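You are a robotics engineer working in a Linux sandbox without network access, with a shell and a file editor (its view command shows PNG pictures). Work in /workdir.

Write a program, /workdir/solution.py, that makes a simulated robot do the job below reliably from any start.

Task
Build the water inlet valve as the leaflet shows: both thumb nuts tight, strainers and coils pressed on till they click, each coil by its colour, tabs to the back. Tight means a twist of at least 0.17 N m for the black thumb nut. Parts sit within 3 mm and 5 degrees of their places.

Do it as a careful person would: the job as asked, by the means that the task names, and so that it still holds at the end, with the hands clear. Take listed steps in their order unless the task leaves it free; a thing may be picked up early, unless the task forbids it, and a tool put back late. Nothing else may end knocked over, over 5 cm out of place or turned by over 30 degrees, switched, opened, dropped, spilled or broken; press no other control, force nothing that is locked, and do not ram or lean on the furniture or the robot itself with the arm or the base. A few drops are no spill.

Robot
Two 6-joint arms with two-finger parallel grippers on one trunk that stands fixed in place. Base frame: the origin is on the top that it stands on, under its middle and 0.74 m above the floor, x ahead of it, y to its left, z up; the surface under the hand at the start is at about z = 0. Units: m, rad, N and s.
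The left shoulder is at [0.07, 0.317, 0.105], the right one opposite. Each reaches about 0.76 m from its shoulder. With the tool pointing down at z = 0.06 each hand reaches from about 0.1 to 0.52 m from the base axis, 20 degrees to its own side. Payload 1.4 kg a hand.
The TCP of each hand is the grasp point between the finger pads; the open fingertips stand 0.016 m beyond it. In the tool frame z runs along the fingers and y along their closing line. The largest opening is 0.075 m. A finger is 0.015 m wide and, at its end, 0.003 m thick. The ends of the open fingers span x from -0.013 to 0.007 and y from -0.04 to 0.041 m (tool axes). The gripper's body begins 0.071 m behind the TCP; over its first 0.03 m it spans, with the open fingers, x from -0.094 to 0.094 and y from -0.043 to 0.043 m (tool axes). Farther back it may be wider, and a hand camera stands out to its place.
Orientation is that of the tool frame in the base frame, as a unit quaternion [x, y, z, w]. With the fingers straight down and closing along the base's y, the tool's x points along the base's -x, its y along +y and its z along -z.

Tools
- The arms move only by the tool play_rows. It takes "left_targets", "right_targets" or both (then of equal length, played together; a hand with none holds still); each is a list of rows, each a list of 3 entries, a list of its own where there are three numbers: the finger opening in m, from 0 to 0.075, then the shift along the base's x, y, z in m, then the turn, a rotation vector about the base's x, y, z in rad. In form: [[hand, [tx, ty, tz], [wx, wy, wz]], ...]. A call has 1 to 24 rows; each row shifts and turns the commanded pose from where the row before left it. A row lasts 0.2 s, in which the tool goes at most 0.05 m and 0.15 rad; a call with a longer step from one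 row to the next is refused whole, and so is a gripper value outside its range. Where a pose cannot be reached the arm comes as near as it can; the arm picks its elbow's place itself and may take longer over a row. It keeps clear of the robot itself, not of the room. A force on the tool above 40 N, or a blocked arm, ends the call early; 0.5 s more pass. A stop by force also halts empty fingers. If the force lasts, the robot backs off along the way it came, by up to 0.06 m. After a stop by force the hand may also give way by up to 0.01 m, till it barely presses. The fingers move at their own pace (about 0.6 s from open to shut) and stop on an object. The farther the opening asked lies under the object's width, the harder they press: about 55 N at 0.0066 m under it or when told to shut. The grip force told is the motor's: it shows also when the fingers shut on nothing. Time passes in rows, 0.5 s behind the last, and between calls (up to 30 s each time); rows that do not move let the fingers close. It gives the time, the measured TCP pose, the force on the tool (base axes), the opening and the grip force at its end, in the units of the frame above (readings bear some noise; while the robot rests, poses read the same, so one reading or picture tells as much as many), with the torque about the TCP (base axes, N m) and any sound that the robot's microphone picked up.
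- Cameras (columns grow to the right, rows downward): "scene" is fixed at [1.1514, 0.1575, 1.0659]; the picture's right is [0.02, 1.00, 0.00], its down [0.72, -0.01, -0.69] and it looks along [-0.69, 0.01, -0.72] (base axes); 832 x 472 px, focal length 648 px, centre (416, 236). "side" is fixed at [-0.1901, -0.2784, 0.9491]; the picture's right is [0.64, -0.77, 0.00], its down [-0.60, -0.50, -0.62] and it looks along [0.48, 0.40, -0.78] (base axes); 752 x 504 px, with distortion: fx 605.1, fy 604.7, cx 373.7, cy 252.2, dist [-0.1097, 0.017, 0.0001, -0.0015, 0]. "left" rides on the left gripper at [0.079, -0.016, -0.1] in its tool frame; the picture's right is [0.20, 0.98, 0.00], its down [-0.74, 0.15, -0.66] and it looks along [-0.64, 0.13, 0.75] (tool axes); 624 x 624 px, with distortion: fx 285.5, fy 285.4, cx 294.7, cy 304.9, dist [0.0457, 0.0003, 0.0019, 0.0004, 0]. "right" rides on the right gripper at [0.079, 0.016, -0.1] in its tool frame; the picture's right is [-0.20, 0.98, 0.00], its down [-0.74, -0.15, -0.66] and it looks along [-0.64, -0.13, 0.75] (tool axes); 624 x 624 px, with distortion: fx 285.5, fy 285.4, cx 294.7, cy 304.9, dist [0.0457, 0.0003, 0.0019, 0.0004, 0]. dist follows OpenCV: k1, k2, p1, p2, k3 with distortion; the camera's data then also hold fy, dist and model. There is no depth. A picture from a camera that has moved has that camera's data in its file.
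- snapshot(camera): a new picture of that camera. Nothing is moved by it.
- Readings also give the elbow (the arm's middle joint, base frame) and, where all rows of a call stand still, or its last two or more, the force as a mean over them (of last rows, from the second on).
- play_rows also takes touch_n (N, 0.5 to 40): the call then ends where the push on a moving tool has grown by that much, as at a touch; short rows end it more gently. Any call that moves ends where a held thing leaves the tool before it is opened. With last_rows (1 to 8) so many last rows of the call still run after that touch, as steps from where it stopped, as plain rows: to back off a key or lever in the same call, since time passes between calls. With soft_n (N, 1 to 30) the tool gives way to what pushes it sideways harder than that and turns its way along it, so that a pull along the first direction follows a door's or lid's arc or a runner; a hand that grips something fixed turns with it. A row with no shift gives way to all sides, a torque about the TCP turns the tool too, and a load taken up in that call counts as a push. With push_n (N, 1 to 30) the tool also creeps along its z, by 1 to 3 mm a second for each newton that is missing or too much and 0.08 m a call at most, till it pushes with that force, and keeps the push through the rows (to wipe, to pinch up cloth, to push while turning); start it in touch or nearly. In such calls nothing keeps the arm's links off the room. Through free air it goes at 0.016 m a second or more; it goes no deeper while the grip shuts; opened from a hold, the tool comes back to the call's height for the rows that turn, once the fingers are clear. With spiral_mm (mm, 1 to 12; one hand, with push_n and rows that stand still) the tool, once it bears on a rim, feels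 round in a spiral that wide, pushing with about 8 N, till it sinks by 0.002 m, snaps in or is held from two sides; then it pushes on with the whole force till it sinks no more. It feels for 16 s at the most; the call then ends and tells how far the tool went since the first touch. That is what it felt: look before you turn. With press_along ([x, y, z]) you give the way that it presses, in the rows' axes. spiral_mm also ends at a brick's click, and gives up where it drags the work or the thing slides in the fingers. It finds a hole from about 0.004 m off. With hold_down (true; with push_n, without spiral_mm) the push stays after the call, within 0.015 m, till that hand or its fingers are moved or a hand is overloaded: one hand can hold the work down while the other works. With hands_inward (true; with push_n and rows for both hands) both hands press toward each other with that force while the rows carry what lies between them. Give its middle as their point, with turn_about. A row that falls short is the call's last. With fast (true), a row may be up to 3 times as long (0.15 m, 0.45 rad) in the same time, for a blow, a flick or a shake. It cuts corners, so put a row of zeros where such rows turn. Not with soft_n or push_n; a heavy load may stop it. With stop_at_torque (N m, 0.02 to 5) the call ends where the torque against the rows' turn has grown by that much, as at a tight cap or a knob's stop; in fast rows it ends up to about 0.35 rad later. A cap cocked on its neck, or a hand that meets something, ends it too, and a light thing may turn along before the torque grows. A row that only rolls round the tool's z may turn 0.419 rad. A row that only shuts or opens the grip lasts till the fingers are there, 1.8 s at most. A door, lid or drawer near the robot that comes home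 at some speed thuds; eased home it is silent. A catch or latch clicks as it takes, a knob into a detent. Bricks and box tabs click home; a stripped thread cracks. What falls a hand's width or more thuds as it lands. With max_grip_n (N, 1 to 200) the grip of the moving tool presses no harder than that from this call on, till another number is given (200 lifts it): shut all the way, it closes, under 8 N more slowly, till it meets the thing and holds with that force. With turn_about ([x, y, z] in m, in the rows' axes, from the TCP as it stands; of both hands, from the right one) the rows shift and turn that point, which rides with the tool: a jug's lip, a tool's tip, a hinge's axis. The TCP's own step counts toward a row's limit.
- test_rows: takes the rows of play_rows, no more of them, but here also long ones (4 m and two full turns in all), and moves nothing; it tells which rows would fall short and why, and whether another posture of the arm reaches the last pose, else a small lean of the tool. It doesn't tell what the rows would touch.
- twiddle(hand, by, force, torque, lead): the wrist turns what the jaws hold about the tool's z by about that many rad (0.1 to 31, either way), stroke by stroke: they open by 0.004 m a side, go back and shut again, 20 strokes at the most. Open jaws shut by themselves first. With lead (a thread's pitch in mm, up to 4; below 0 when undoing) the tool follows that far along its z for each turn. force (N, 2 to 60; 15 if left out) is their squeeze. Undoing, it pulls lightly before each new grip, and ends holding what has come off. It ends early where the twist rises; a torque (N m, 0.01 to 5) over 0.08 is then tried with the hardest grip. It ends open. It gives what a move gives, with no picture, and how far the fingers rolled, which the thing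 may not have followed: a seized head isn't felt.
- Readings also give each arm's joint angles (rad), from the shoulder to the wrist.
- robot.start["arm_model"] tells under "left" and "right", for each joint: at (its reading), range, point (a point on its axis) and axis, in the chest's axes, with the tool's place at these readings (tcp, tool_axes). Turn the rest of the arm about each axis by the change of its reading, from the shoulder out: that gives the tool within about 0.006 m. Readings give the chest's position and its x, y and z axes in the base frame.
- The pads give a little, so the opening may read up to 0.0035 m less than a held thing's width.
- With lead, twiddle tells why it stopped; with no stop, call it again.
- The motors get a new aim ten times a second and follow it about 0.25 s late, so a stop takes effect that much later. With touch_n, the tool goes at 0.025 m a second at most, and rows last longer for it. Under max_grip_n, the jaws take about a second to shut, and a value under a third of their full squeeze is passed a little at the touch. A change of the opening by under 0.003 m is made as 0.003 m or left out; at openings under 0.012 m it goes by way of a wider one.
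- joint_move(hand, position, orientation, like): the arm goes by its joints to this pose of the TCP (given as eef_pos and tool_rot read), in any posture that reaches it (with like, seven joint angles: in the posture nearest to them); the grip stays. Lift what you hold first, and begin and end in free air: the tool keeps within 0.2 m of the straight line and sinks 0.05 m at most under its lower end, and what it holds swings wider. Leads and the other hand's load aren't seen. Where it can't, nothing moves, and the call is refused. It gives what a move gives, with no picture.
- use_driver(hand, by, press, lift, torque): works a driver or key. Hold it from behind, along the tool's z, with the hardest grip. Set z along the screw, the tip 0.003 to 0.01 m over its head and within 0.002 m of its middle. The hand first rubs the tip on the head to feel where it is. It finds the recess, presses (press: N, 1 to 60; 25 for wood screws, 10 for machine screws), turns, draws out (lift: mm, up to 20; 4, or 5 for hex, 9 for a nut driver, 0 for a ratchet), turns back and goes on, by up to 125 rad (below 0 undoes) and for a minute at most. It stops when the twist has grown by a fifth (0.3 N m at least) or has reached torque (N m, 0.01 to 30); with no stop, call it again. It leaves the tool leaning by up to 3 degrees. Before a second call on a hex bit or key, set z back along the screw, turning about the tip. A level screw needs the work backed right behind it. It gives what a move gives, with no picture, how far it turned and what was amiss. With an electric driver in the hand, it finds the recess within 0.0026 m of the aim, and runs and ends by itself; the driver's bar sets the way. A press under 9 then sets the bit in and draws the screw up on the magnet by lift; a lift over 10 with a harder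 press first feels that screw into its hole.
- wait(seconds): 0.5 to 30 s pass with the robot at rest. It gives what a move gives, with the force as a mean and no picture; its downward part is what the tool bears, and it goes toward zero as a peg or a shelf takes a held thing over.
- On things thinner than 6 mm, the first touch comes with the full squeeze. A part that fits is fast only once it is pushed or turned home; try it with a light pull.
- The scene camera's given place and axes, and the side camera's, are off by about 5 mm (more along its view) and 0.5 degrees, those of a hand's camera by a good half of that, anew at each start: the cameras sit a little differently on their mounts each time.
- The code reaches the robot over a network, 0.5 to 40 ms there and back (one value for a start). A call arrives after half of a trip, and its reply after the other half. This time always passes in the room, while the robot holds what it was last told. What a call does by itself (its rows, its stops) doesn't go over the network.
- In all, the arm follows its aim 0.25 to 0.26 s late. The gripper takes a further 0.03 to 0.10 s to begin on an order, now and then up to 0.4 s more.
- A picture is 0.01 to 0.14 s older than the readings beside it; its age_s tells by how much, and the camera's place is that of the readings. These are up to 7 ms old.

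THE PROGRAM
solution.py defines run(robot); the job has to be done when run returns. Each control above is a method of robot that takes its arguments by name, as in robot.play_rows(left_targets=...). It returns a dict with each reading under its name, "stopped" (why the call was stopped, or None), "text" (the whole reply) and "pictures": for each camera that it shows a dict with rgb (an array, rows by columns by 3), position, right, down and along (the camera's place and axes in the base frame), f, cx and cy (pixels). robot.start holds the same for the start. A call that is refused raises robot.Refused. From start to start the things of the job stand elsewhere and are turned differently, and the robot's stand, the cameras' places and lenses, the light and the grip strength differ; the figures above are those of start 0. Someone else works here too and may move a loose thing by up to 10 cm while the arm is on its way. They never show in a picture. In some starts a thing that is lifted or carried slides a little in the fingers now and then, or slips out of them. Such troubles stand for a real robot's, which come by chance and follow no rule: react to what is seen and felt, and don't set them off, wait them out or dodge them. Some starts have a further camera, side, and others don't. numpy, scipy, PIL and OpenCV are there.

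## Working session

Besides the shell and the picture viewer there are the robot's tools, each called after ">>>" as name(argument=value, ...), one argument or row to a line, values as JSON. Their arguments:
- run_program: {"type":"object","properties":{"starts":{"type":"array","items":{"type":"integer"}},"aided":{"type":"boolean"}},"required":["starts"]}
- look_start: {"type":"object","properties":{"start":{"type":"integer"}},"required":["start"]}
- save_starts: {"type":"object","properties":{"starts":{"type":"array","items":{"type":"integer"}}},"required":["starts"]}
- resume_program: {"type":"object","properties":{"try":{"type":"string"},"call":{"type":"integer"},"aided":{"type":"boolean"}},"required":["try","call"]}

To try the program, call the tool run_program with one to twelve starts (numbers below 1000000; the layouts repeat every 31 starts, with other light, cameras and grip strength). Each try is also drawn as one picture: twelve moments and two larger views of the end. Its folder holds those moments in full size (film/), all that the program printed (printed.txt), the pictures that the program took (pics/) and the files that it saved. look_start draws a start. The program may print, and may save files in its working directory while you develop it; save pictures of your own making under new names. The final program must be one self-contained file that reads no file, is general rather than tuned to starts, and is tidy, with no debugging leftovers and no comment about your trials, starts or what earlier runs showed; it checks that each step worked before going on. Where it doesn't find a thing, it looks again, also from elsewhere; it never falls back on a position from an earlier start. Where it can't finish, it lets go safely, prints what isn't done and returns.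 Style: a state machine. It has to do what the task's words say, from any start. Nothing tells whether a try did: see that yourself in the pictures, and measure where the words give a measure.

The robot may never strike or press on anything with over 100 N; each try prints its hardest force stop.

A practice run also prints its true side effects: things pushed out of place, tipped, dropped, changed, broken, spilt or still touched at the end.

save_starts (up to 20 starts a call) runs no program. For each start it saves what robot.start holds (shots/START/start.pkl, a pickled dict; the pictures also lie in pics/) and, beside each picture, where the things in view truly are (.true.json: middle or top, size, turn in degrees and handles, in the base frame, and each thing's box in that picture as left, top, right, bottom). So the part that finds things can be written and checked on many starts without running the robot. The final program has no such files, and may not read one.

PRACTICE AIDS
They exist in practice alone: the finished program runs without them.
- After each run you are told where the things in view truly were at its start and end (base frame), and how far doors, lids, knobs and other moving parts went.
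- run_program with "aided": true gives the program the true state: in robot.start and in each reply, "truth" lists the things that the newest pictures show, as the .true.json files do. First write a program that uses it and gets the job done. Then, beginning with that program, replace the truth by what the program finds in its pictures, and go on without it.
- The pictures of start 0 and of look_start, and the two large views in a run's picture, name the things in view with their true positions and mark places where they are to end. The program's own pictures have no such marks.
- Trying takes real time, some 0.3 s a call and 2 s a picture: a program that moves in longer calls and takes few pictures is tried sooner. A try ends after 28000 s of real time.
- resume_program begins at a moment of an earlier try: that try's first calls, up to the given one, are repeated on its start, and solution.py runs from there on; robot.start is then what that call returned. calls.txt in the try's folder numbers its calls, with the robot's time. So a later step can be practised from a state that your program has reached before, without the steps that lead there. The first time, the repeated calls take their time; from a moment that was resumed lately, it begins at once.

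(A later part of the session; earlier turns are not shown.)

```bash
cd /workdir && cat src/g_hands.py
```

```text
# ----------------------------------------------------------------------------------- handling

LOOK = 22 * MM  # how far above a part's top the fingertips wait while the camera looks at it

# Twists in N m as they are read, which is with up to 0.15 N m of the joints' friction.  The lesser
# one counts where the pads slip on the knurl before the other is reached.
AMPLE_TWIST, LEAST_TWIST = 0.45, 0.34
ROUND_NUT = 35 * MM  # the fingers' opening between strokes
LEANS = (0, -0.23, 0.23, -0.46, 0.46, -0.69)
RIGHTING_LEANS = LEANS + (0.69, -0.6, 0.6)


@dataclass
class Grasp:
    """How an arm takes a part: the tool's heading against the part, and its lean.  Where the tool
    has to stand aside, along the closing line, one finger draws the part in as they shut."""
    arm: Arm
    kind: Kind
    heading: float
    lean: float = 0.0
    aside: float = 0.0
    spare: float = 20 * MM  # how much wider than the part the fingers open
    shallow: float = 0.0    # how much higher than usual they stay
    cost: float = 0.0

    @property
    def opening(self):
        return self.kind.width + self.spare + 2 * abs(self.aside)

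    @property
    def sweep(self):
        """Openings that the fingers pass through as they shut."""
        return np.arange(self.opening, 0 if self.aside else self.kind.width, -12 * MM)

    def tool(self, lower=0.0):
        """The tool's pose in the part's frame."""
        R = pointing_down(self.heading, self.lean)
        height = self.kind.tips + self.shallow - lower + 4 * MM + 3 * MM * abs(self.lean)
        return pose(R, UP * height - R[:, 2] * (TIP - 4 * MM) + R[:, 1] * self.aside)

    def gets_round(self):
        """Whether the open fingers clear the part itself."""
        points = apply(self.tool(), hand_points(self.opening))
        return not self.kind.fallen or self.kind.shape.distance(points).min() > 4 * MM

    def risk(self):
        if self.kind.fallen:
            risk = 12 * max(0.25, self.righted()[0]) + 25 * min(0.5, abs(np.sin(self.heading))) * bool(self.kind.grips)
        else:
            risk = 2 * abs(self.lean) + 0.4 * abs(np.sin(2 * self.heading)) * bool(self.kind.grips)
        return risk + 3 * bool(self.aside) + 2 * (self.spare < 15 * MM) + 3 * bool(self.shallow)

    def righted(self):
        """The least tilt that leaning the tool over leaves a fallen part with, and that lean."""
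        part = (inv(self.tool()) @ self.kind.shape.lie)[:3, :3]
        return min((tilt_of(pointing_down(0, lean) @ part), lean) for lean in RIGHTING_LEANS)


class Planner:
    """Chooses grasps, wrist turns and places that the arms can reach with the fingers clear."""

    def __init__(self, bench):
        self.bench = bench

    def cost(self, arm, tool, gaps, but=None, rise=0.012):
        """How awkward a tool pose is with these openings; None if it can't be had, also when raised by rise."""
        q = arm.joints_for(tool)
        if q is None or arm.chain.margin(q) < 0.07:
            return None
        q = arm.joints_for(shifted(tool, UP * rise), q)
        if q is None or arm.chain.margin(q) < 0.04:
            return None
        points = apply(tool, np.vstack([hand_points(gap) for gap in gaps]))
        room = self.bench.clearance(points, but)
        wrist = apply(arm.stand, arm.chain.frames(q)[2][3:]) + [0.06, 0, 0]
        to_leaflet = self.bench.far + 0.02 - (np.vstack([points, wrist]) @ [1, 0, -0.37]).max()
        if room < 1.0 * MM or to_leaflet < 0:
            return None
        return (0.15 * abs(q[5]) + 3 * max(0.0, 0.25 - arm.chain.margin(q)) + max(0.0, 9 - room / MM) / 4
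                + 10 * max(0.0, 0.06 - to_leaflet))

    def feasible(self, arm, tool, gap, rise=0.03):
        """Asks the robot whether it gets there and has some room to correct, without meeting itself."""
        self.bench.make_room(arm)
        try:
            goal, outward = arm.reaching(tool), arm.outward(tool[:3, 3])
            asides = [np.cross(UP, outward), -UP, -np.cross(UP, outward)] + [UP * k - outward for k in (0, 4, 8, 12)]
            room = [arm.reaching(shifted(tool, 7 * MM * aside), goal) for aside in asides]
            way = arm.route(arm.q, arm.reaching(shifted(tool, UP * rise), goal), Bench.TRAVEL)
            return arm.allows(way[::-(len(way) // 16 + 1)][::-1] + [goal] + room, gap)
        except Setback:
            return False

    def can_take(self, grasp, T):
        return self.feasible(grasp.arm, T @ grasp.tool(), grasp.opening)

    def picks(self, arm, part, leans=(0,)):
        """The grasps of a part by an arm, the best first."""
        kind, grasps = part.kind, []
        if apart(arm.base, part.position) > 0.55:
            return grasps
        cramped = len(leans) > 1 and kind is not PLATE and apart(arm.base, part.position) < 0.14
        for heading, lean, off_centre, spare, shallow in product(
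                ALL_ROUND if kind.grips is None else kind.grips, leans, range(1 + cramped), (20 * MM, 11 * MM),
                range(1 + kind.fallen)):
            outward = np.sign(np.sin(arm.azimuth(part.position) - yaw_of(part.pose) - heading))
            aside = off_centre * outward * (OPEN - kind.width - spare) / 2
            grasp = Grasp(arm, kind, heading, lean, aside, spare, shallow * 6 * MM)
            cost = self.cost(arm, part.upright @ grasp.tool(), grasp.sweep, part) if grasp.gets_round() else None
            if cost is not None:
                tried = sum(g.arm is arm and abs(np.sin(g.heading - heading)) < 0.6 for g in part.spurned)
                grasp.cost = cost + grasp.risk() + 3 * tried
                grasps.append(grasp)
        return sorted(grasps, key=lambda grasp: grasp.cost)

    def fitting(self, grasp, seat):
        """The least awkward turn for a part so held to go into its seat: (cost, turn), or None."""
        kind, options = grasp.kind, []
        for turn in ALL_ROUND if kind.turns is None else kind.turns:
            tool = self.bench.valve @ seat.pose(turn, kind.seated + kind.slide) @ grasp.tool()
            cost = self.cost(grasp.arm, tool, [kind.width + 5 * MM], rise=kind.mouths[0] - kind.seated + 2 * MM)
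            if cost is not None:
                options.append((cost + 0.3 * abs(np.cos(turn + grasp.heading)), turn, tool))
        return next(((cost, turn) for cost, turn, tool in sorted(options, key=lambda option: option[0])
                     if self.feasible(grasp.arm, tool, kind.width)), None)

    def fittings(self, seat):
        """For each heading of the builder's tool on a part that can go into the seat: (cost, turn)."""
        kind, builder = seat.kind, self.bench.builder
        if kind.grips is None:
            best = self.fitting(Grasp(builder, kind, 0.0), seat)
            return {heading: (best[0], best[1] - heading) for heading in ALL_ROUND if best}
        found = {heading: self.fitting(Grasp(builder, kind, heading), seat) for heading in kind.grips}
        return {heading: best for heading, best in found.items() if best}

    def direct(self, part, fittings):
        """The builder's best upright grasp that leads straight into the seat, or None."""
        grasps = [grasp for grasp in self.picks(self.bench.builder, part) if grasp.heading in fittings]
        grasps.sort(key=lambda grasp: grasp.cost + fittings[grasp.heading][0])
        return next((grasp for grasp in grasps if self.can_take(grasp, part.upright)), None)

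    def any_grasp(self, part):
        """The best grasp by either arm, leaning if it has to."""
        leans = RIGHTING_LEANS if part.kind.fallen else LEANS
        grasps = [grasp for arm in self.bench.arms for grasp in self.picks(arm, part, leans)]
        grasps.sort(key=lambda grasp: grasp.cost)
        return next((grasp for grasp in grasps if self.can_take(grasp, part.upright)), None)

    def free_places(self, kind, but, strain):
        """For each spot where a part has room round it, its poses there; the least strain first."""
        bench = self.bench
        length = kind.span + 0.014
        footprint = np.mgrid[-length:length + MM:length / 6, 0:1, 0.008:1].reshape(3, -1).T
        spots = np.mgrid[0.11:bench.far - 0.04:0.02, -0.46:0.461:0.02, 0:1].reshape(3, -1).T
        for on_tray, room in product((False, True), (0.045, 0.03)):
            for spot in sorted(spots, key=strain):
                if (bench.on_tray(spot) == on_tray and strain(spot) < 1
                        and all(apart(spot, other) > 0.05 for other in bench.blocked)):
                    places = [standing(spot, yaw) for yaw in ALL_ROUND]
                    yield [T for T in places if bench.clearance(apply(T, footprint), but) > room]

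    def righting(self, grasp, part):
        """Where a fallen part is set down with the tool leaning the other way.  If that is not
        enough to stand it up, the arm can do the same once more there."""
        arm, lean = grasp.arm, grasp.righted()[1]
        strain = lambda spot: apart(spot, part.position) + (not 0.18 < apart(spot, arm.base) < 0.34)
        for places in self.free_places(grasp.kind, part, strain):
            for T in sorted(places, key=lambda T: abs(np.cos(yaw_of(T) + grasp.heading - arm.azimuth(T[:3, 3])))):
                tools = [T @ replace(grasp, lean=way * lean).tool() for way in (1, -1)]
                if (self.bench.clearance(apply(tools[0], hand_points(OPEN)), part) > 7 * MM
                        and all(self.cost(arm, tool, [OPEN], part, 0.035) is not None for tool in tools)
                        and all(self.feasible(arm, tool, OPEN) for tool in tools)):
                    return tools[0] @ inv(grasp.tool())
        return None

    def strain(self, spot):
        """How ill a spot suits for handing a part over; 1 or more where it does not."""
        bench = self.bench
        return (sum(max(0.0, apart(spot, arm.base) - 0.3) for arm in bench.arms) + max(0.0, 0.17 - apart(spot, (0, 0)))
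                + (not 0.17 < apart(spot, bench.builder.base) < 0.43))

    def staging(self, grasp, part, fittings):
        """Where the part, so held, is best put down for the builder to take it into its seat."""
        kind = grasp.kind
        if kind.fallen:
            return self.righting(grasp, part)
        for places in self.free_places(kind, part, self.strain):
            options = []
            for T in places:
                cost = self.cost(grasp.arm, T @ grasp.tool(), [kind.width + 20 * MM], part)
                if cost is None:
                    continue
                next_grasps = [] if kind.grips is None else self.picks(self.bench.builder, Part(kind, T))
                onward = [g.cost + fittings[g.heading][0] for g in next_grasps if g.heading in fittings]
                if onward or kind.grips is None:
                    options.append((cost + min(onward, default=0.0), T))
            for _, T in sorted(options, key=lambda option: option[0])[:4]:
                if self.can_take(grasp, T) and self.direct(Part(kind, T), fittings):
                    return T
        return None


class Hand:
    """An arm at work on one part."""

    def __init__(self, bench, grasp):
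        self.bench, self.grasp, self.arm, self.kind = bench, grasp, grasp.arm, grasp.kind
        self.held = None   # the part's pose in the tool's frame
        self.grip_gap = 0.0

    # Taking.

    def locate(self, view, guess, close):
        """A loose part's pose as this view shows it, or None; from close up it is known quite well."""
        kind, shape = self.kind, self.bench.in_context(self.kind.shape, guess)
        doubt = [0.7 * DEG, 0.7 * DEG, 1e-4 if kind.grips is None else 10 * DEG, 5 * MM, 5 * MM, 3 * MM]

        def measure(turns):
            start = snap(view, shape, [stepped(guess, [0, 0, t * DEG, 0, 0, 0]) for t in turns], 8 if close else 22)
            return fit(view, shape, start, doubt, widths=(3, 3, 2, 2, 1.5, 1, 1))

        found = measure((0,) if kind.grips is None else (-4, 0, 4) if kind is PLATE or close else (-10, 0, 10))
        if kind in COILS and not close:
            turned = measure(range(0, 360, 10))
            found = turned if turned.quality > found.quality + 0.07 else found
        return found.pose if found.quality > (0.38 if close else 0.43) else None

    def grasp_pose(self, part):
        """The fingertips reach past the plate's lower face where that is off the table."""
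        return part.upright @ self.grasp.tool(3 * MM if self.kind is PLATE and part.position[2] > 10 * MM else 0)

    def approach(self, part):
        """Brings the open fingers round the part; tells whether it is still turned as was planned for."""
        arm, kind, yaw = self.arm, self.kind, yaw_of(part.pose)
        arm.opening = self.grasp.opening
        rise = UP * (kind.top - kind.tips + LOOK)
        self.bench.travel(arm, arm.reaching(shifted(self.grasp_pose(part), rise)))
        self.look_at(part, close=False)
        if abs(wrap(yaw_of(part.pose) - yaw)) > 20 * DEG:
            return False
        above = shifted(self.grasp_pose(part), UP * 3 * MM)
        if not (arm.line(shifted(above, 0.6 * rise)) and arm.line(above, still=2)):
            raise Setback("the fingers were stopped on their way down")
        self.look_at(part, close=True)
        return True

    def look_at(self, part, close):
        seen = self.locate(self.bench.picture(self.arm), part.pose, close)
        if seen is None:
            raise Setback(f"the {self.kind.name} is no longer where it was")
        part.pose = seen

    def surround(self, part):
        """Brings the open fingers to just where they are to shut; gives the tool's pose."""
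        goal, leeway = self.grasp_pose(part), max(2 * MM, 0.2 * (self.kind.top - self.kind.tips))
        for upward in (0.35 * leeway, 0.7 * leeway):
            self.arm.settle(goal, 1.0 * MM, upward, 1.2 * DEG, tries=10)
            error = difference(goal, self.arm.pose())
            if np.hypot(*error[:2]) < 3.5 * MM and abs(error[2]) < leeway:
                return self.arm.pose()
        raise Setback(f"the fingers did not get round the {self.kind.name}")

    def take(self, part):
        """Shuts the fingers on the part.  If they meet a wider bit of it, they were too low; if none, too high."""
        arm, kind = self.arm, self.kind
        for _ in range(2):
            before = self.surround(part)
            arm.grip(0.0)
            if abs(arm.gap + MM - kind.width) < (0.6 * kind.width if kind.fallen else 3.5 * MM):
                break
            part.pose = shifted(part.pose, UP * np.sign(arm.gap - kind.width) * 2.5 * MM)
            arm.grip(self.grasp.opening)
        else:
            raise Setback(f"the fingers did not close on the {kind.name}")
        self.grip_gap = arm.gap
        held = inv(before) @ part.pose
        held[1, 3] -= apply(held, self.pivot)[1]
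        if kind is PLATE:
            held[:3, :3] = self.grasp.tool()[:3, :3].T
        self.held = held

    def lift(self):
        """Raises the part clear of the table or of its seat, and looks at how it is held."""
        foot = self.foot()[:3, 3]
        if self.bench.over_valve(foot):
            self.arm.rise(max(0.0, self.kind.mouths[0] + 9 * MM - foot[2]), pace=0.2)
        else:
            self.arm.rise(25 * MM)
        self.check_hold()
        self.look_in_hand(self.bench.picture(self.arm), fresh=True)

    @property
    def pivot(self):
        """The point of the part that lies between the fingertips."""
        return UP * min(self.kind.tips + 4 * MM, self.kind.top / 2 + self.kind.tips / 2)

    # Carrying.

    def holding(self):
        return self.held is not None and abs(self.arm.gap - self.grip_gap) < 2.5 * MM

    def check_hold(self):
        if not self.holding():
            raise Setback(f"the {self.kind.name} slipped out of the fingers")

    def foot(self):
        return self.arm.pose() @ self.held

    def carry(self, target, height):
        """Takes the part to the pose target, with its foot at least height over the table on the way."""
        arm = self.arm
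        try:
            self.bench.travel(arm, arm.reaching(target @ inv(self.held)), height + (arm.pose() - self.foot())[2, 3])
        finally:
            self.check_hold()

    def look_in_hand(self, view, fresh=False):
        """Measures how the part sits in the fingers, and hides it for what else is looked for.
        An earlier measure stands till another one is clearly better, as when the part has slid."""
        shape, guess = self.kind.shape, view.tool @ self.held
        doubt = np.array([DEG, DEG, 1e-4 if self.kind.grips is None else 3 * DEG] + [1.5 * MM] * 3)
        wide_doubt = 3 * doubt
        if self.kind is DIAPHRAGM:  # rubber gives in the grip, so its size tells little of its distance
            shape = shape.squashed(self.held[1, :3], (13 * MM - self.arm.gap) / (29 * MM))
            doubt[5] = 0.3 * MM
        measure = lambda guess, doubt: fit(view, shape, guess, doubt, self.pivot, (2, 1.5, 1, 1))
        known = fit(view, shape, guess, doubt / 30, self.pivot, (1,))
        found = best_of([measure(guess, doubt), measure(snap(view, shape, [guess], 7), doubt)])
        slid = lambda: found.quality > max(0.45, 1.7 * known.quality)
        if found.quality < 0.55 or slid():
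            pivot = apply(self.held, self.pivot)
            swung = [view.tool @ pose(rot([0, tilt * DEG, 0]), pivot) @ shifted(self.held, -pivot)
                     for tilt in range(-32, 33, 8)]
            other = best_of([measure(snap(view, shape, [T], 20), wide_doubt) for T in swung])
            fooled = self.kind is DIAPHRAGM and not recognise(view, DIAPHRAGM, other.pose)  # by a bowl's edge
            found = other if other.quality > found.quality + 0.1 and not fooled else found
        if fresh or slid():
            self.held = inv(view.tool) @ found.pose
        view.hide(shape.hulls(), view.tool @ self.held)

    # Putting down.

    def lower(self, target):
        """Lowers the part straight onto the pose target and a little beyond; gives how far it stops short."""
        self.arm.line(shifted(target, -UP * 1.5 * MM) @ inv(self.held), pace=0.15)
        return self.foot()[2, 3] - target[2, 3]

    def bear(self, force, q=None):
        """Presses straight down from the readings q; tells whether the arm went through with it."""
        arm = self.arm
        aim = arm.bearing(arm.q if q is None else q, force)
        return arm.play([arm.aim + (aim - arm.aim) * share for share in (1 / 3, 2 / 3, 1, 1)])

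    def open(self):
        """Eases off and opens the fingers as far as there is room."""
        arm = self.arm
        arm.play([arm.q])
        roomy = lambda gap: self.bench.clearance(apply(arm.pose(), hand_points(gap))) > 2.5 * MM
        arm.grip(next(filter(roomy, self.kind.width + np.array([20, 14, 9]) * MM), self.kind.width + 5 * MM))

    def let_go(self):
        self.open()
        self.held = None
        self.arm.anchor()
        self.arm.rise(self.kind.top - self.kind.tips + LOOK, pace=0.3)

    def set_down(self, target):
        """Puts the part on the table; gives its pose there."""
        arm = self.arm
        target = shifted(target, -UP * apply(target, np.vstack(self.kind.shape.hulls()))[:, 2].min())
        self.carry(shifted(target, UP * 25 * MM), 0.1)
        self.look_in_hand(self.bench.picture(arm))
        arm.line(shifted(target, UP * 8 * MM) @ inv(self.held))
        arm.settle(shifted(target, UP * 7 * MM) @ inv(self.held), 4 * MM, 3 * MM, 0.7 * DEG)
        if self.lower(shifted(target, -UP * 1.5 * MM)) > 11 * MM:
            self.bench.blocked.append(target[:3, 3])
            raise Setback(f"something is in the way of the {self.kind.name}")
        self.check_hold()
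        placed = self.foot()
        self.let_go()
        return standing(placed[:3, 3], yaw_of(placed))

    # Fitting.

    def sight(self):
        """One picture tells both how the part is held and where the valve is; gives the valve's pose."""
        self.check_hold()
        view = self.bench.picture(self.arm)
        self.look_in_hand(view)
        if tilt_of(self.grasp.tool() @ self.held) > 10 * DEG:
            raise Setback(f"the {self.kind.name} has swung in the fingers")
        return self.bench.follow_valve(view)

    def sinking(self, depth):
        """The turn of the shoulder alone that lowers the part by depth, and the level drift it brings."""
        twist = self.arm.chain.jacobian(self.arm.link + self.arm.offset)[1][:, 1]
        way = twist[:3] + np.cross(twist[3:], (self.foot() - self.arm.pose())[:3, 3])
        angle = -depth / way[2]
        return angle, way * angle * [1, 1, 0]

    def align(self, place):
        """Holds the part over a place on the valve till a picture shows that the shoulder alone
        will lower it in; gives that place's pose."""
        for look in range(8):
            mouth = self.sight() @ place
            error = difference(self.foot(), mouth)
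            landing = error[:3] + self.sinking(error[2] + MM)[1]
            miss = np.hypot(*landing[:2]) + abs(error[5]) * self.kind.span
            if (miss < (0.5 + 0.04 * look) * MM and 0.3 * MM < error[2] < 4.5 * MM
                    and np.linalg.norm(error[3:]) < 1.5 * DEG):
                break
            goal = shifted(mouth, UP * 2.5 * MM - self.sinking(3.5 * MM)[1])
            self.arm.settle(goal @ inv(self.held), 0.3 * MM, 0.9 * MM, 0.8 * DEG,
                            0.15 * DEG if self.kind.span else 0.8 * DEG, tries=16)
            self.arm.play([self.arm.aim])
        return mouth

    def learn_from_rim(self, place):
        """A part that bears on the rim is level with it, which tells its distance from the camera."""
        rim = self.sight() @ place
        sight_line = self.held[:3, 3] - self.arm.mount[:3, 3]
        sight_line /= (self.arm.pose()[:3, :3] @ sight_line)[2]
        rise = rim[2, 3] - self.foot()[2, 3]
        if abs(rise) < 3.5 * MM:
            self.held = shifted(self.held, sight_line * rise)

    def enter(self, mouth, place):
        """Lowers the part into the mouth by the shoulder alone; tells whether it went in."""
        arm, shoulder = self.arm, np.eye(6)[1]
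        start, height = arm.q + shoulder * arm.FRICTION[1], self.foot()[2, 3] - mouth[2, 3]
        for depths in (np.linspace(-height, 5 * MM, 5), (6.5 * MM, 8 * MM)):
            arm.play([start + shoulder * self.sinking(height + depth)[0] for depth in [*depths, depths[-1]]])
            if mouth[2, 3] - self.foot()[2, 3] > 3 * MM:
                return True
        if self.kind.grips is None:
            self.learn_from_rim(place)
        arm.play([start - shoulder * (2 * arm.FRICTION[1] + self.sinking(MM)[0])] * 2)
        arm.anchor()
        return False

    def insert(self, seat, turn):
        """Takes the part through the mouths of its seat and down as far as it goes by itself."""
        kind = self.kind
        self.carry(self.bench.valve @ seat.pose(turn, kind.mouths[0] + 9 * MM), 0.1)
        mouth, self.arm.clicks = None, 0
        for height in kind.mouths:
            if mouth is not None:
                self.arm.line(shifted(mouth, UP * (height + 6 * MM - mouth[2, 3])) @ inv(self.held), 0.15, still=2)
            for scatter in (0, 0, 0.3, 0.4, 0.5, 0.7, 0.9):
                place = shifted(seat.pose(turn, height), self.bench.chance.normal(0, scatter * MM, 3) * [1, 1, 0])
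                mouth = self.align(place)
                if self.enter(mouth, place):
                    break
            else:
                raise Setback(f"the {seat} does not go in")
        rest = shifted(mouth, UP * (kind.seated + kind.slide - kind.mouths[-1]))
        short = self.lower(rest)
        if kind is not DIAPHRAGM:
            self.bear(3)
            short = self.foot()[2, 3] - rest[2, 3]
        self.check_hold()
        if short > (6 if kind.fasten == "press" else 3.5) * MM:
            raise Setback(f"the {seat} stops short")
        return rest

    def press(self):
        """Presses harder and harder till the part clicks; tells whether it did."""
        arm, q = self.arm, self.arm.q
        for force in np.arange(6, 50, 3):
            if not self.bear(force, q) or arm.clicks or arm.force[2] > 35:
                break
        self.bear(0, q)
        return arm.clicks > 0

    def get_on_top(self, rest):
        """Lets the part go where it rests and sets the fingertips on its rim."""
        arm = self.arm
        on_top = pose(pointing_down(heading_of(arm.pose())), rest[:3, 3] + UP * (self.kind.top + TIP))
        self.open()
        arm.anchor()
        arm.line(shifted(on_top, UP * 9 * MM), pace=0.3)
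        arm.settle(shifted(on_top, UP * 7 * MM), 1.0 * MM, 1.5 * MM)
        arm.grip(self.kind.width - 8 * MM)
        arm.line(shifted(on_top, -UP * MM), pace=0.15)

    # Screwing: the tool swings about the nut's axis; swing is its turn from pointing outward, clockwise.

    def swung(self, axis, swing):
        return pose(pointing_down(self.arm.azimuth(axis) - swing), axis)

    def swing(self, axis):
        return wrap(self.arm.azimuth(axis) - heading_of(self.arm.pose()))

    def arc(self, axis, end):
        start, path = self.swing(axis), [self.arm.q]
        for swing in np.linspace(start, end, int(abs(end - start) / 0.14) + 2)[1:]:
            path.append(self.arm.reaching(self.swung(axis, swing), path[-1]))
        return path[1:]

    def swing_limit(self, axis, side):
        """How far the tool can swing to that side and open there."""
        arm, swing = self.arm, self.swing(axis)
        for limit in side * np.arange(1.6, side * swing, -0.1):
            path = self.arc(axis, limit + 0.15 * side)
            if self.roomy(axis, limit) and min(map(arm.chain.margin, path)) > 0.03 and arm.allows(path, ROUND_NUT):
                return limit
        return swing

    def roomy(self, axis, swing):
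        points = apply(self.swung(axis, swing), hand_points(ROUND_NUT))
        return self.bench.clearance(points[points[:, 2] > NUT.mouths[0]]) > 4.5 * MM

    def regrip(self, axis, swing):
        """Lets the nut go and takes it again at that swing; the fingers hop, to keep off the next tube."""
        arm = self.arm
        arm.play([arm.q])
        arm.grip(ROUND_NUT)
        arm.anchor()
        hop = self.arc(axis + UP * 8 * MM, swing)
        over = arm.reaching(self.swung(axis + UP * 8 * MM, self.swing(axis)), arm.q)
        arm.follow([over, over, *hop, hop[-1], arm.reaching(self.swung(axis, swing), hop[-1])])
        arm.settle(self.swung(axis, swing), 1.5 * MM, 1.5 * MM, 2 * DEG)
        arm.grip(0.0)
        self.check_hold()

    def tighten(self, axis, limit):
        """Turns on in small steps till the twist is ample; gives the greatest twist that was read."""
        arm, most = self.arm, 0.0
        for swing in np.arange(self.swing(axis), limit, 4 * DEG)[1:]:
            moved = arm.play([arm.reaching(self.swung(axis, swing), arm.q)] * 2)
            most = max(most, arm.torque[2])
            if most > AMPLE_TWIST or not moved:
                break
        return most

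    def screw(self, rest):
        """Runs the nut down stroke by stroke and tightens it; tells whether it got tight."""
        arm = self.arm
        axis = rest[:3, 3] + UP * (TIP + 5.5 * MM - self.kind.slide)
        first, last = self.swing_limit(axis, -1), self.swing_limit(axis, 1)
        turned, twists = 0.0, []
        while turned < 70 and last - first > 0.5:
            self.regrip(axis, first)
            path = self.arc(axis, last)
            if turned < 5:
                self.bear(2)
                path = [arm.bearing(q, 2) for q in path]
            ran = arm.play(path, stop_at_torque=0.1)
            turned += max(0.5, self.swing(axis) - first)
            if not ran and turned > 15:
                starts = np.arange(min(-0.5, last - 1.2), first, -0.1)
                self.regrip(axis, next((start for start in starts if self.roomy(axis, start)), first))
                twists.append(self.tighten(axis, min(last, 0.9)))
                if twists[-1] > AMPLE_TWIST or min([0.0, *twists][-2:]) > LEAST_TWIST:
                    return True
        return False
```

```bash
cd /workdir && cat src/f_bench.py src/h_job.py
```

```text
# ------------------------------------------------------------------ what is known about the bench

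@dataclass(eq=False)
class Part:
    """A loose part where it was last seen."""
    kind: Kind
    pose: np.ndarray
    spurned: list = field(default_factory=list)  # grasps that did not work on it
    doubted: bool = False                        # it may be gone from there

    @property
    def position(self):
        return self.pose[:3, 3]

    @property
    def upright(self):
        """The pose that it would have if it were righted about where it is gripped."""
        grip = UP * (self.kind.tips + 4 * MM)
        return standing(apply(self.pose, grip) - grip, yaw_of(self.pose))

    def covers(self, point):
        """Whether it leaves no room for another part to stand there."""
        return self.kind.shape.distance(apply(inv(self.pose), [point]))[0] < 10 * MM


@dataclass(eq=False)
class Seat:
    """A place on the valve for one part."""
    kind: Kind
    position: np.ndarray
    done: bool = False

    def pose(self, turn=0.0, height=None):
        """The part's pose in the valve's frame: home, or with its foot at that height."""
        return standing([*self.position[:2], self.position[2] if height is None else height], turn)

    def holds(self, T):
        """Whether a part with that pose in the valve's frame is home."""
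        error = difference(self.pose(), T)
        return np.linalg.norm(error[:3]) < 2.6 * MM and np.linalg.norm(error[3:]) < 4.5 * DEG

    def __str__(self):
        return f"{self.kind.name} at {self.position[0] / MM:+.0f} mm"


class Bench:
    """The arms, the valve and the loose parts, and the looking that keeps them up to date."""

    TRAVEL = 0.135  # height of the TCP at which an empty hand clears everything

    def __init__(self, robot):
        self.robot = robot
        self.arms = [Arm(robot, side) for side in ("left", "right")]
        self.builder = self.helper = self.active = None
        self.chance = np.random.default_rng(0)
        self.valve, self.valve_lost = None, False
        self.parts, self.trays, self.blocked = [], [], []
        self.seats = [Seat(kind, np.array([x * MM, y * MM, kind.seated])) for kind, x, y in LEAFLET]

    def assembly(self, pending=False, exact=False):
        return assembled(sum(seat.done for seat in self.seats), pending, exact)

    def clearance(self, points, but=None):
        """The least distance from the points to the valve, the trays' rims and the loose parts."""
        middle = points.mean(0)
        reach = np.linalg.norm(points - middle, axis=1).max() + 0.05
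        things = [(self.assembly(), self.valve, 0.13)] + [(TRAY, T, 0.19) for T in self.trays]
        things += [(p.kind.shape, p.pose, p.kind.span + 0.03) for p in self.parts if p is not but]
        return min([shape.distance(apply(inv(T), points)).min() for shape, T, size in things
                    if apart(T[:3, 3], middle) < reach + size], default=1.0)

    @property
    def far(self):
        """Where the trays end; just behind that the leaflet leans back."""
        return max([T[0, 3] + 0.13 for T in self.trays], default=TABLE[1, 0])

    def on_tray(self, point):
        return any(np.abs(apply(inv(T), point)[:2]).max() < 0.13 for T in self.trays)

    def over_valve(self, point, margin=0.0):
        return bool((np.abs(apply(inv(self.valve), point)[:2]) < np.array([0.11, 0.054]) + margin).all())

    def in_context(self, shape, T):
        """A part's shape at the pose T; on the valve, that is in the way of the view."""
        if self.over_valve(T[:3, 3]) and isinstance(shape, Shape):
            return shape.joined(self.assembly(), apply(inv(T), self.valve[:3, 3]), edges=False)
        return shape

    def lacks(self, kind, parts):
        """Whether more parts of that kind are needed than are among these."""
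        needed = sum(seat.kind.name == kind.name and not seat.done for seat in self.seats)
        return sum(part.kind.name == kind.name for part in parts) < needed

    def note(self, found, older):
        """Lists the parts just found, and then older ones as long as any are lacking."""
        self.parts = list(found)
        for old in older:
            twins = [part for part in found if apart(part.position, old.position) < 0.02]
            if twins:
                twins[0].spurned = old.spurned
            elif not old.doubted and self.lacks(old.kind, self.parts):
                self.parts.append(old)

    # Moving about.

    def park(self, arm):
        azimuth = np.sign(arm.base[1]) * 0.6
        position = arm.base + 0.27 * np.array([np.cos(azimuth), np.sin(azimuth), 0]) + UP * 0.15
        arm.anchor()
        arm.follow(arm.route(arm.q, arm.reaching(pose(pointing_down(azimuth, 0.1), position)), self.TRAVEL))
        self.active = None

    def make_room(self, arm):
        """Only one arm at a time is away from its parking place."""
        if self.active not in (None, arm):
            self.park(self.active)

    def travel(self, arm, goal, height=TRAVEL):
        """Goes up, across and down, and comes to rest for a picture."""
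        self.make_room(arm)
        self.active = arm
        arm.anchor()
        if not arm.follow(arm.route(arm.q, goal, height), still=3):
            raise Setback(f"the {arm.side} arm was stopped on its way")

    # Pictures.

    def picture(self, arm):
        view = View(self.robot.snapshot(camera=arm.side)["pictures"][arm.side])
        view.arm, view.joints, view.tool = arm, arm.link, arm.pose()
        view.camera = view.tool @ arm.mount
        view.hide(gripper_hulls(arm.gap), view.tool)
        return view

    def viewpoints(self, arm, spots):
        """A few arm postures, others each time, from which the camera shows all the spots."""
        probe = View(self.robot.start["pictures"][arm.side])
        probe.camera = arm.mount
        probe.hide(gripper_hulls(OPEN), np.eye(4))
        around = spots + 0.022 * np.array([[1, 0, 0], [-1, 0, 0], [0, 1, 0], [0, -1, 0]])[:, None]
        options = []
        for (radius, height, lean), turn in product(((0.19, 0.15, -0.1), (0.25, 0.18, 0.02), (0.33, 0.18, 0.2)),
                                                    (-1.3, -0.65, 0, 0.65, 1.3)):
            ahead = arm.reaching(pose(pointing_down(turn, lean), arm.base + [radius, 0, height]))
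            for azimuth in np.arange(-1.6, 1.6, 0.16) + self.chance.uniform(0, 0.16):
                q = ahead + np.eye(6)[0] * azimuth * np.sign(arm.chain.axes[0, 2])
                tool = arm.pose(q)
                if apart(tool[:3, 3], (0, 0)) > 0.19 and arm.chain.margin(q) > 0.04:
                    probe.camera = tool @ arm.mount
                    rays = spots - probe.camera[:3, 3]
                    steep = np.hypot(rays[:, 0], rays[:, 1]) < -1.15 * rays[:, 2]
                    options.append((azimuth, q, steep & probe.sees(probe.project(around)).all(0)))
        chosen, unseen = [], np.ones(len(spots), bool)
        while options:
            azimuth, q, shown = options.pop(np.argmax([(shown & unseen).sum() for _, _, shown in options]))
            if (shown & unseen).sum() <= len(spots) / 500:
                break
            if arm.allows(arm.route(arm.q, q, self.TRAVEL), OPEN):
                chosen.append((azimuth, q))
                unseen &= ~shown
        return [q for _, q in sorted(chosen, key=lambda entry: entry[0] * -np.sign(arm.base[1]))]

    def survey(self, around=None, radius=0.14):
        """Pictures of all that the arms can reach, or of the ground near one point."""
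        spots = np.mgrid[0:0.461:0.02, -0.75:0.751:0.02, 0.015:1].reshape(3, -1).T
        if around is not None:
            spots = spots[np.linalg.norm(spots[:, :2] - around[:2], axis=1) < radius]
        distances = np.array([np.linalg.norm(spots - arm.base, axis=1) for arm in self.arms])
        views = []
        for arm, distance in zip(self.arms, distances):
            own = spots[(distance == distances.min(0)) & (distance > 0.075) & (distance < 0.47)]
            if len(own):
                self.make_room(arm)
                arm.opening = OPEN
                for q in self.viewpoints(arm, own):
                    self.travel(arm, q)
                    views.append(self.picture(arm))
        return views

    def calibrate_mount(self, arm, picture):
        """Finds from the fingers' outline how the camera truly sits on the gripper."""
        view, shape = View(picture), finger_shape(arm.gap)
        tool = arm.read_pose
        _, pixels, normals = shape.outline(view, tool)
        shift = best_shift(view, pixels, normals, 14)[0] / view.focal * 0.13
        mount = inv(tool) @ view.camera
        found = fit(view, shape, tool, [0.004] * 3 + [2 * MM] * 3, mount[:3, 3], (5, 4, 3, 2, 2, 1.5, 1, 1),
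                    np.r_[0, 0, 0, mount[:3, :2] @ shift])
        arm.mount = arm.fingers_mount = inv(found.pose) @ view.camera if found.quality > 0.5 else mount
        return found.quality > 0.5

    def lock_valve(self, view, guess, pending=False):
        """The valve's pose as this view shows it, or None.  If it isn't near the guess, the camera
        may point some degrees aside, so the outline is sought all round."""
        shape, eye = self.assembly(pending), view.camera[:3, 3]
        doubt = np.array([1 * DEG] * 3 + [4 * MM] * 3)
        found = fit(view, shape, guess, doubt, widths=(7, 5, 4, 3, 2, 1.5, 1, 1))
        options = []
        for turn, farther in product((-8, -4, 0, 4, 8), (-0.06, 0, 0.06)) if found.quality < 0.62 else ():
            start = shifted(stepped(guess, [0, 0, turn * DEG, 0, 0, 0]), (guess[:3, 3] - eye) * farther)
            _, pixels, normals = shape.outline(view, start)
            if len(pixels) > 60:
                shift, score = best_shift(view, pixels, normals, 60)
                swing = rot(np.cross(view.ray(pixels.mean(0)), view.ray(pixels.mean(0) + shift)))
                options.append((score, pose(swing, eye - swing @ eye) @ start))
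        for _, start in sorted(options, key=lambda option: -option[0])[:5]:
            other = fit(view, shape, start, 4 * doubt, widths=(5, 4, 4, 3, 3, 2, 2, 1.5, 1, 1))
            if other.quality > found.quality + 0.02 and other.count > 60:
                found = other
            if found.quality > 0.7:
                break
        expected = np.linalg.norm(difference(found.pose, guess) * np.repeat([1, 0.15], 3)) < 8 * MM
        if found.quality < (0.4 if expected else 0.47) or found.count < 60:
            return None
        return fit(view, self.assembly(pending, exact=True), found.pose, doubt, widths=(1.5, 1, 1)).pose

    def find_valve(self, views, pending=False):
        """Where the valve stands, as far as a camera that may point a little aside can tell; or None."""
        shape, yaws = self.assembly(pending), np.arange(72) * 5 * DEG
        candidates = [(score, guess, top.view) for top in overheads(views)
                      for score, guess in seek([top], shape, yaws, 4 * MM, count=2)]
        for _, guess, view in sorted(candidates, key=lambda candidate: -candidate[0])[:4]:
            if self.lock_valve(view, guess, pending) is not None:
                return guess
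        return None

    def follow_valve(self, view, pending=False):
        """The valve's pose as this view shows it; it is also noted as where the valve now stands."""
        valve = self.lock_valve(view, self.valve, pending)
        self.valve_lost = valve is None
        if self.valve_lost:
            raise Setback("the valve is not where it was")
        self.valve = standing([*valve[:2, 3], 0], yaw_of(valve))
        return valve

    def refind_valve(self):
        """Looks for the valve round its last place; the fingers keep what they hold."""
        spots = self.valve[:3, 3] + np.mgrid[-0.1:0.101:0.02, -0.12:0.121:0.02, 0.03:1].reshape(3, -1).T
        for q in self.viewpoints(self.builder, spots[spots[:, 0] < TABLE[1, 0]]):
            self.travel(self.builder, q, 0.15)
            view = self.picture(self.builder)
            guess = self.find_valve([view])
            if guess is not None:
                self.valve = guess
                self.follow_valve(view)
                return
        raise Setback("the valve is not to be seen")

    def in_seat(self, seat, view):
        """The pose, in the valve's frame, of the part that this view shows in or on the seat; or None."""
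        kind, valve, fits = seat.kind, self.follow_valve(view, pending=True), []
        tilts = [np.zeros(2)] + [lean * DEG * np.array([np.cos(way), np.sin(way)])
                                 for lean in {PLATE: (), DIAPHRAGM: (10, 22)}.get(kind, (8,)) for way in ALL_ROUND[::4]]
        for height, tilt in product(np.arange(kind.seated, kind.mouths[0] + 3 * MM, 3 * MM), tilts):
            place = seat.pose(0, height)
            shape = kind.shape.joined(self.assembly(), -place[:3, 3], edges=False)
            guess = valve @ stepped(place, [*tilt, 0, 0, 0, 0])
            doubt = [1.5 * DEG + np.hypot(*tilt) / 4] * 2 + [1e-4 if kind.grips is None else 5 * DEG, MM, MM, 2 * MM]
            fits.append(fit(view, shape, guess, doubt, widths=(3, 2, 2, 1.5, 1, 1)))
        home, best = fits[0], best_of(fits)
        clear = home.quality > max(0.45, best.quality - 0.12)
        if seat.holds(inv(valve) @ home.pose) and (clear or home.quality > 0.5 and recognise(view, kind, home.pose)):
            return inv(valve) @ home.pose
        T = inv(valve) @ best.pose
        likely = best.quality > 0.5 and T[2, 3] > kind.seated - 2 * MM and recognise(view, kind, best.pose) is kind
        return T if likely else None

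    def valve_viewpoints(self, arm, target):
        """Arm postures, well apart from each other, from which the camera shows the target."""
        toward = arm.azimuth(target)
        probe = View(self.robot.start["pictures"][arm.side])
        found = []
        for radius in (0.21, 0.27, 0.33, 0.39):
            for aside in (-0.7, -0.35, 0, 0.35, 0.7):
                for turn in (-1.4, -0.9, -0.45, 0, 0.45, 0.9, 1.4):
                    for height, lean in ((0.125, 0.0), (0.17, 0.2), (0.15, 0.4), (0.2, 0.55)):
                        azimuth = toward + aside
                        position = arm.base + [radius * np.cos(azimuth), radius * np.sin(azimuth), height]
                        tool = pose(pointing_down(azimuth + turn, lean), position)
                        probe.camera = tool @ arm.mount
                        column, row = probe.project(target)
                        if 0.17 < position[0] < 0.37 and 140 < column < 460 and 100 < row < 270:
                            q = arm.joints_for(tool)
                            if q is not None and arm.chain.margin(q) > 0.05:
                                found.append((apart(probe.camera[:3, 3], target) + 0.1 * lean, q))
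        chosen = [q for _, q in sorted(found, key=lambda entry: entry[0])[:1]]
        while found and len(chosen) < 8:
            novelty = lambda entry: min(np.linalg.norm((entry[1] - q) * [2, 2, 1, 1, 1, 0.7]) for q in chosen) - entry[0]
            chosen.append(max(found, key=novelty)[1])
        return chosen

    def calibrate_joints(self, arm, guess):
        """Finds the joints' offsets from views of the valve, which lies flat and still; gives its pose."""
        sightings = []
        for count, q in enumerate(self.valve_viewpoints(arm, guess[:3, 3] + UP * 0.03)):
            self.travel(arm, q)
            view = self.picture(arm)
            seen = self.lock_valve(view, guess)
            if seen is None:
                if count > 1 and not sightings:
                    break
                continue
            sightings.append((arm.link + arm.FLEX * arm.chain.gravity(arm.link), inv(view.camera) @ seen))
            guess, misfit = self.solve_offsets(arm, sightings, seen)
            if misfit > 5:
                sightings = sightings[-1:]
                guess, _ = self.solve_offsets(arm, sightings, seen)
            if len(sightings) == 5:
                break
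        if len(sightings) < 2:
            raise Setback(f"the {arm.side} camera does not find the valve")
        if self.valve is not None:
            arm.stand = self.valve @ inv(guess) @ arm.stand
        return guess

    @staticmethod
    def solve_offsets(arm, sightings, guess):
        """Sets the arm's offsets and the camera's turn about the fingers; gives the valve's pose
        and the worst misfit in pixels."""
        marks = np.array([(x, y, z) for x in (-90, 90) for y, z in ((-50, 10), (15, 45), (50, 10))]) * MM

        def pixels(valve):
            p = apply(valve, marks)
            return 285 * p[:, :2] / p[:, 2:]

        def mount(x):
            return pose(rot(x[10:]), -UP * 10 * MM) @ shifted(arm.fingers_mount, UP * 10 * MM)

        def misfits(x):
            valve = standing(x[6:9], x[9])
            return np.array([pixels(inv(arm.chain.pose(q + x[:6]) @ mount(x)) @ valve) - pixels(seen)
                             for q, seen in sightings])

        prior = np.r_[1e3, [25] * 5, 0, 0, 700, 0, [170] * 3]
        x = least_squares(lambda x: np.r_[0.6 * misfits(x).ravel(), prior * x],
                          np.r_[arm.offset, guess[:2, 3], 0, yaw_of(guess), 0, 0, 0], max_nfev=10).x
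        arm.offset, arm.stand, arm.mount = x[:6], pose(None, -UP * x[8]), mount(x)
        return standing([x[6], x[7], 0], x[9]), np.abs(misfits(x)).max()


# --------------------------------------------------------------------------- the state machine

class Job:
    """Each state is a method that does its bit and returns the next state."""

    PATIENCE = 10  # setbacks that one step may have

    def __init__(self, robot):
        self.bench = Bench(robot)
        self.planner = Planner(self.bench)
        self.views = []
        self.seat = None       # the step at hand
        self.fittings = None   # how the builder can bring a part into that seat
        self.part = self.hand = None
        self.place = None      # where the part is put down, unless it goes straight into the seat
        self.rest = None       # where it has come to rest in the seat
        self.fastened = False  # it has clicked, or it is tight
        self.unchecked = False  # a part may be in or on the seat
        self.spot = None       # where a part was lost
        self.setbacks = self.rounds = 0

    def run(self):
        state = self.wake
        while state is not None:
            try:
                state = state()
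            except (Setback, self.bench.robot.Refused, ArithmeticError, ValueError) as setback:
                print(f"Setback: {setback}.")
                self.setbacks += 1
                endings = [self.give_up, self.withdraw, self.report]
                state = ([self.recover] * self.PATIENCE + endings)[self.setbacks - 1]

    # Getting to know the bench.

    def wake(self):
        bench = self.bench
        for arm in bench.arms:
            bench.calibrate_mount(arm, bench.robot.start["pictures"][arm.side])
            bench.park(arm)
        return self.survey

    def survey(self):
        self.views = self.bench.survey()
        return self.calibrate

    def calibrate(self):
        bench = self.bench
        guess = bench.find_valve(self.views)
        if guess is None:
            raise Setback("the valve is not to be seen")
        bench.builder, bench.helper = sorted(bench.arms, key=lambda arm: apart(arm.base, guess[:3, 3]))
        bench.valve = None
        bench.valve = bench.calibrate_joints(bench.builder, guess)
        bench.calibrate_joints(bench.helper, bench.valve)
        for view in self.views:
            view.camera = view.arm.pose(view.joints) @ view.arm.mount
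        bench.trays = find_trays(self.views, bench)
        bench.parts = find_parts(self.views, bench)
        self.seat, self.setbacks = bench.seats[0], 0
        return self.choose if self.all_found() else self.search

    def all_found(self):
        return not any(self.bench.lacks(kind, self.bench.parts) for kind in KINDS)

    def search(self):
        """Looks for loose parts where one was lost and, if any is still lacking, everywhere."""
        bench, spot, self.spot = self.bench, self.spot, None
        older = bench.parts if spot is None else sorted(bench.parts, key=lambda part: -apart(part.position, spot))
        views = bench.survey(spot)
        if spot is None:
            bench.trays = find_trays(views, bench)
        bench.note(with_fallen(find_parts(views, bench), views, bench, self.seat.kind.name), older)
        return self.choose if spot is None or self.all_found() else self.search

    # One step of the leaflet.

    def choose(self):
        """Picks a part for the seat at hand and the way of that part: straight in, or by a stop."""
        bench, planner = self.bench, self.planner
        self.hand = self.place = None
        self.rounds += 1
        if self.rounds > 2 * self.PATIENCE:
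            return self.give_up
        parts = [part for part in bench.parts if part.kind.name == self.seat.kind.name]
        if not parts:
            raise Setback(f"no {self.seat.kind.name} is to be seen")
        self.fittings = planner.fittings(self.seat)
        on_valve = [part for part in parts if bench.over_valve(part.position)]
        for self.part in on_valve or sorted(parts, key=lambda part: apart(part.position, bench.builder.base)):
            grasp = None if self.part.kind.fallen else planner.direct(self.part, self.fittings)
            if grasp is None:
                grasp = planner.any_grasp(self.part)
                self.place = grasp and planner.staging(grasp, self.part, self.fittings)
                if self.place is None:
                    continue
            self.hand = Hand(bench, grasp)
            return self.pick
        raise Setback(f"no {self.seat.kind.name} can be brought to its seat")

    def pick(self):
        hand, part = self.hand, self.part
        self.fastened, part.doubted = False, True
        part.spurned.append(hand.grasp)
        if not hand.approach(part):
            part.doubted, part.spurned = False, []
            return self.choose
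        hand.take(part)
        self.bench.parts.remove(part)
        self.rest = self.bench.valve @ self.seat.pose(0, NUT.seated + NUT.slide)
        if part.kind is NUT and np.linalg.norm(part.position - self.rest[:3, 3] + UP * 3 * MM) < 6 * MM:
            self.rest[:2, 3] = part.position[:2]
            return self.screw
        hand.lift()
        return self.insert if self.place is None else self.hand_over

    def hand_over(self):
        """A fallen part that is let go settles by itself, so it has to be looked for."""
        placed = self.hand.set_down(self.place)
        if self.hand.kind.fallen:
            self.hand, self.spot = None, placed[:3, 3]
            return self.search
        self.bench.parts.append(Part(self.seat.kind, placed))
        return self.choose

    def insert(self):
        self.rest = self.hand.insert(self.seat, self.fittings[self.hand.grasp.heading][1])
        return {"lay": self.release, "press": self.press, "screw": self.screw}[self.seat.kind.fasten]

    def press(self):
        """A coil is pressed on as it is held; round a strainer, the fingertips would bear on the port."""
        self.fastened = self.seat.kind in COILS and self.hand.press()
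        return self.release if self.fastened else self.press_on_top

    def press_on_top(self):
        self.hand.get_on_top(self.rest)
        self.fastened = self.hand.press()
        if not self.fastened:
            raise Setback(f"the {self.seat} does not click")
        return self.release

    def screw(self):
        self.fastened = self.hand.screw(self.rest)
        return self.release

    def release(self):
        self.hand.let_go()
        return self.check

    def check(self):
        if not self.is_done(self.bench.in_seat(self.seat, self.bench.picture(self.hand.arm))):
            raise Setback(f"the {self.seat} is not home")
        return self.tick_off

    def is_done(self, T):
        return T is not None and self.seat.holds(T) and (self.fastened or self.seat.kind.fasten == "lay")

    def tick_off(self):
        self.seat.done, self.hand = True, None
        self.fastened = self.unchecked = False
        self.setbacks = self.rounds = 0
        waiting = [seat for seat in self.bench.seats if not seat.done]
        if waiting:
            self.seat = waiting[0]
            return self.choose
        return self.withdraw

    # Setbacks and endings.

    def recover(self):
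        """A part that is still held gets another go, or is put down to be taken anew."""
        bench, hand = self.bench, self.hand
        if self.seat is None:
            return self.survey
        if hand is not None and hand.holding() and not self.fastened:
            hand.lift()
            if bench.valve_lost:
                bench.refind_valve()
                return self.put_aside
            return self.insert if self.place is None and self.setbacks % 2 else self.put_aside
        if hand is not None:
            self.hand, self.spot = None, hand.arm.pose()[:3, 3]
            self.unchecked = bench.over_valve(self.spot, 0.03)
            hand.let_go()
        if bench.valve_lost:
            bench.refind_valve()
        return self.inspect if self.unchecked else self.search

    def put_aside(self):
        self.fittings = self.planner.fittings(self.seat)
        self.place = self.planner.staging(self.hand.grasp, self.part, self.fittings)
        if self.place is None:
            raise Setback(f"there is no room to put the {self.seat.kind.name} down")
        return self.hand_over

    def inspect(self):
        """Takes a close look at the seat: its part may be home, sit askew or be missing."""
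        bench, seat, kind = self.bench, self.seat, self.seat.kind
        bench.parts = [part for part in bench.parts if not bench.over_valve(part.position)]
        self.fittings = self.planner.fittings(seat)
        headings = sorted(self.fittings, key=lambda heading: self.fittings[heading][0])
        seen = None
        for heading, height in zip(headings * 2, (LOOK / 2, LOOK)):
            over = seat.pose(self.fittings[heading][1], kind.mouths[0] + kind.top - kind.tips + height)
            tool = bench.valve @ over @ Grasp(bench.builder, kind, heading).tool()
            bench.travel(bench.builder, bench.builder.reaching(tool))
            T = bench.in_seat(seat, bench.picture(bench.builder))
            if self.is_done(T):
                return self.tick_off
            seen = seen if T is None else T
        self.unchecked = False
        if seen is None:
            return self.tick_off if self.fastened else self.search
        bench.parts.append(Part(kind, bench.valve @ seen))
        return self.choose

    def give_up(self):
        """Puts down what is held, on the bare table if there is room."""
        hand = self.hand
        if hand is not None and hand.holding() and not self.fastened:
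            hand.lift()
            self.put_aside()
            self.hand_over()
        return self.withdraw

    def withdraw(self):
        if self.hand is not None and self.hand.held is not None:
            self.hand.let_go()
        if self.bench.active is not None:
            self.bench.park(self.bench.active)
        return self.report

    def report(self):
        missing = [str(seat) for seat in self.bench.seats if not seat.done]
        print("Not done: " + ", ".join(missing) + "." if missing else "The valve is built.")


def run(robot):
    Job(robot).run()
```

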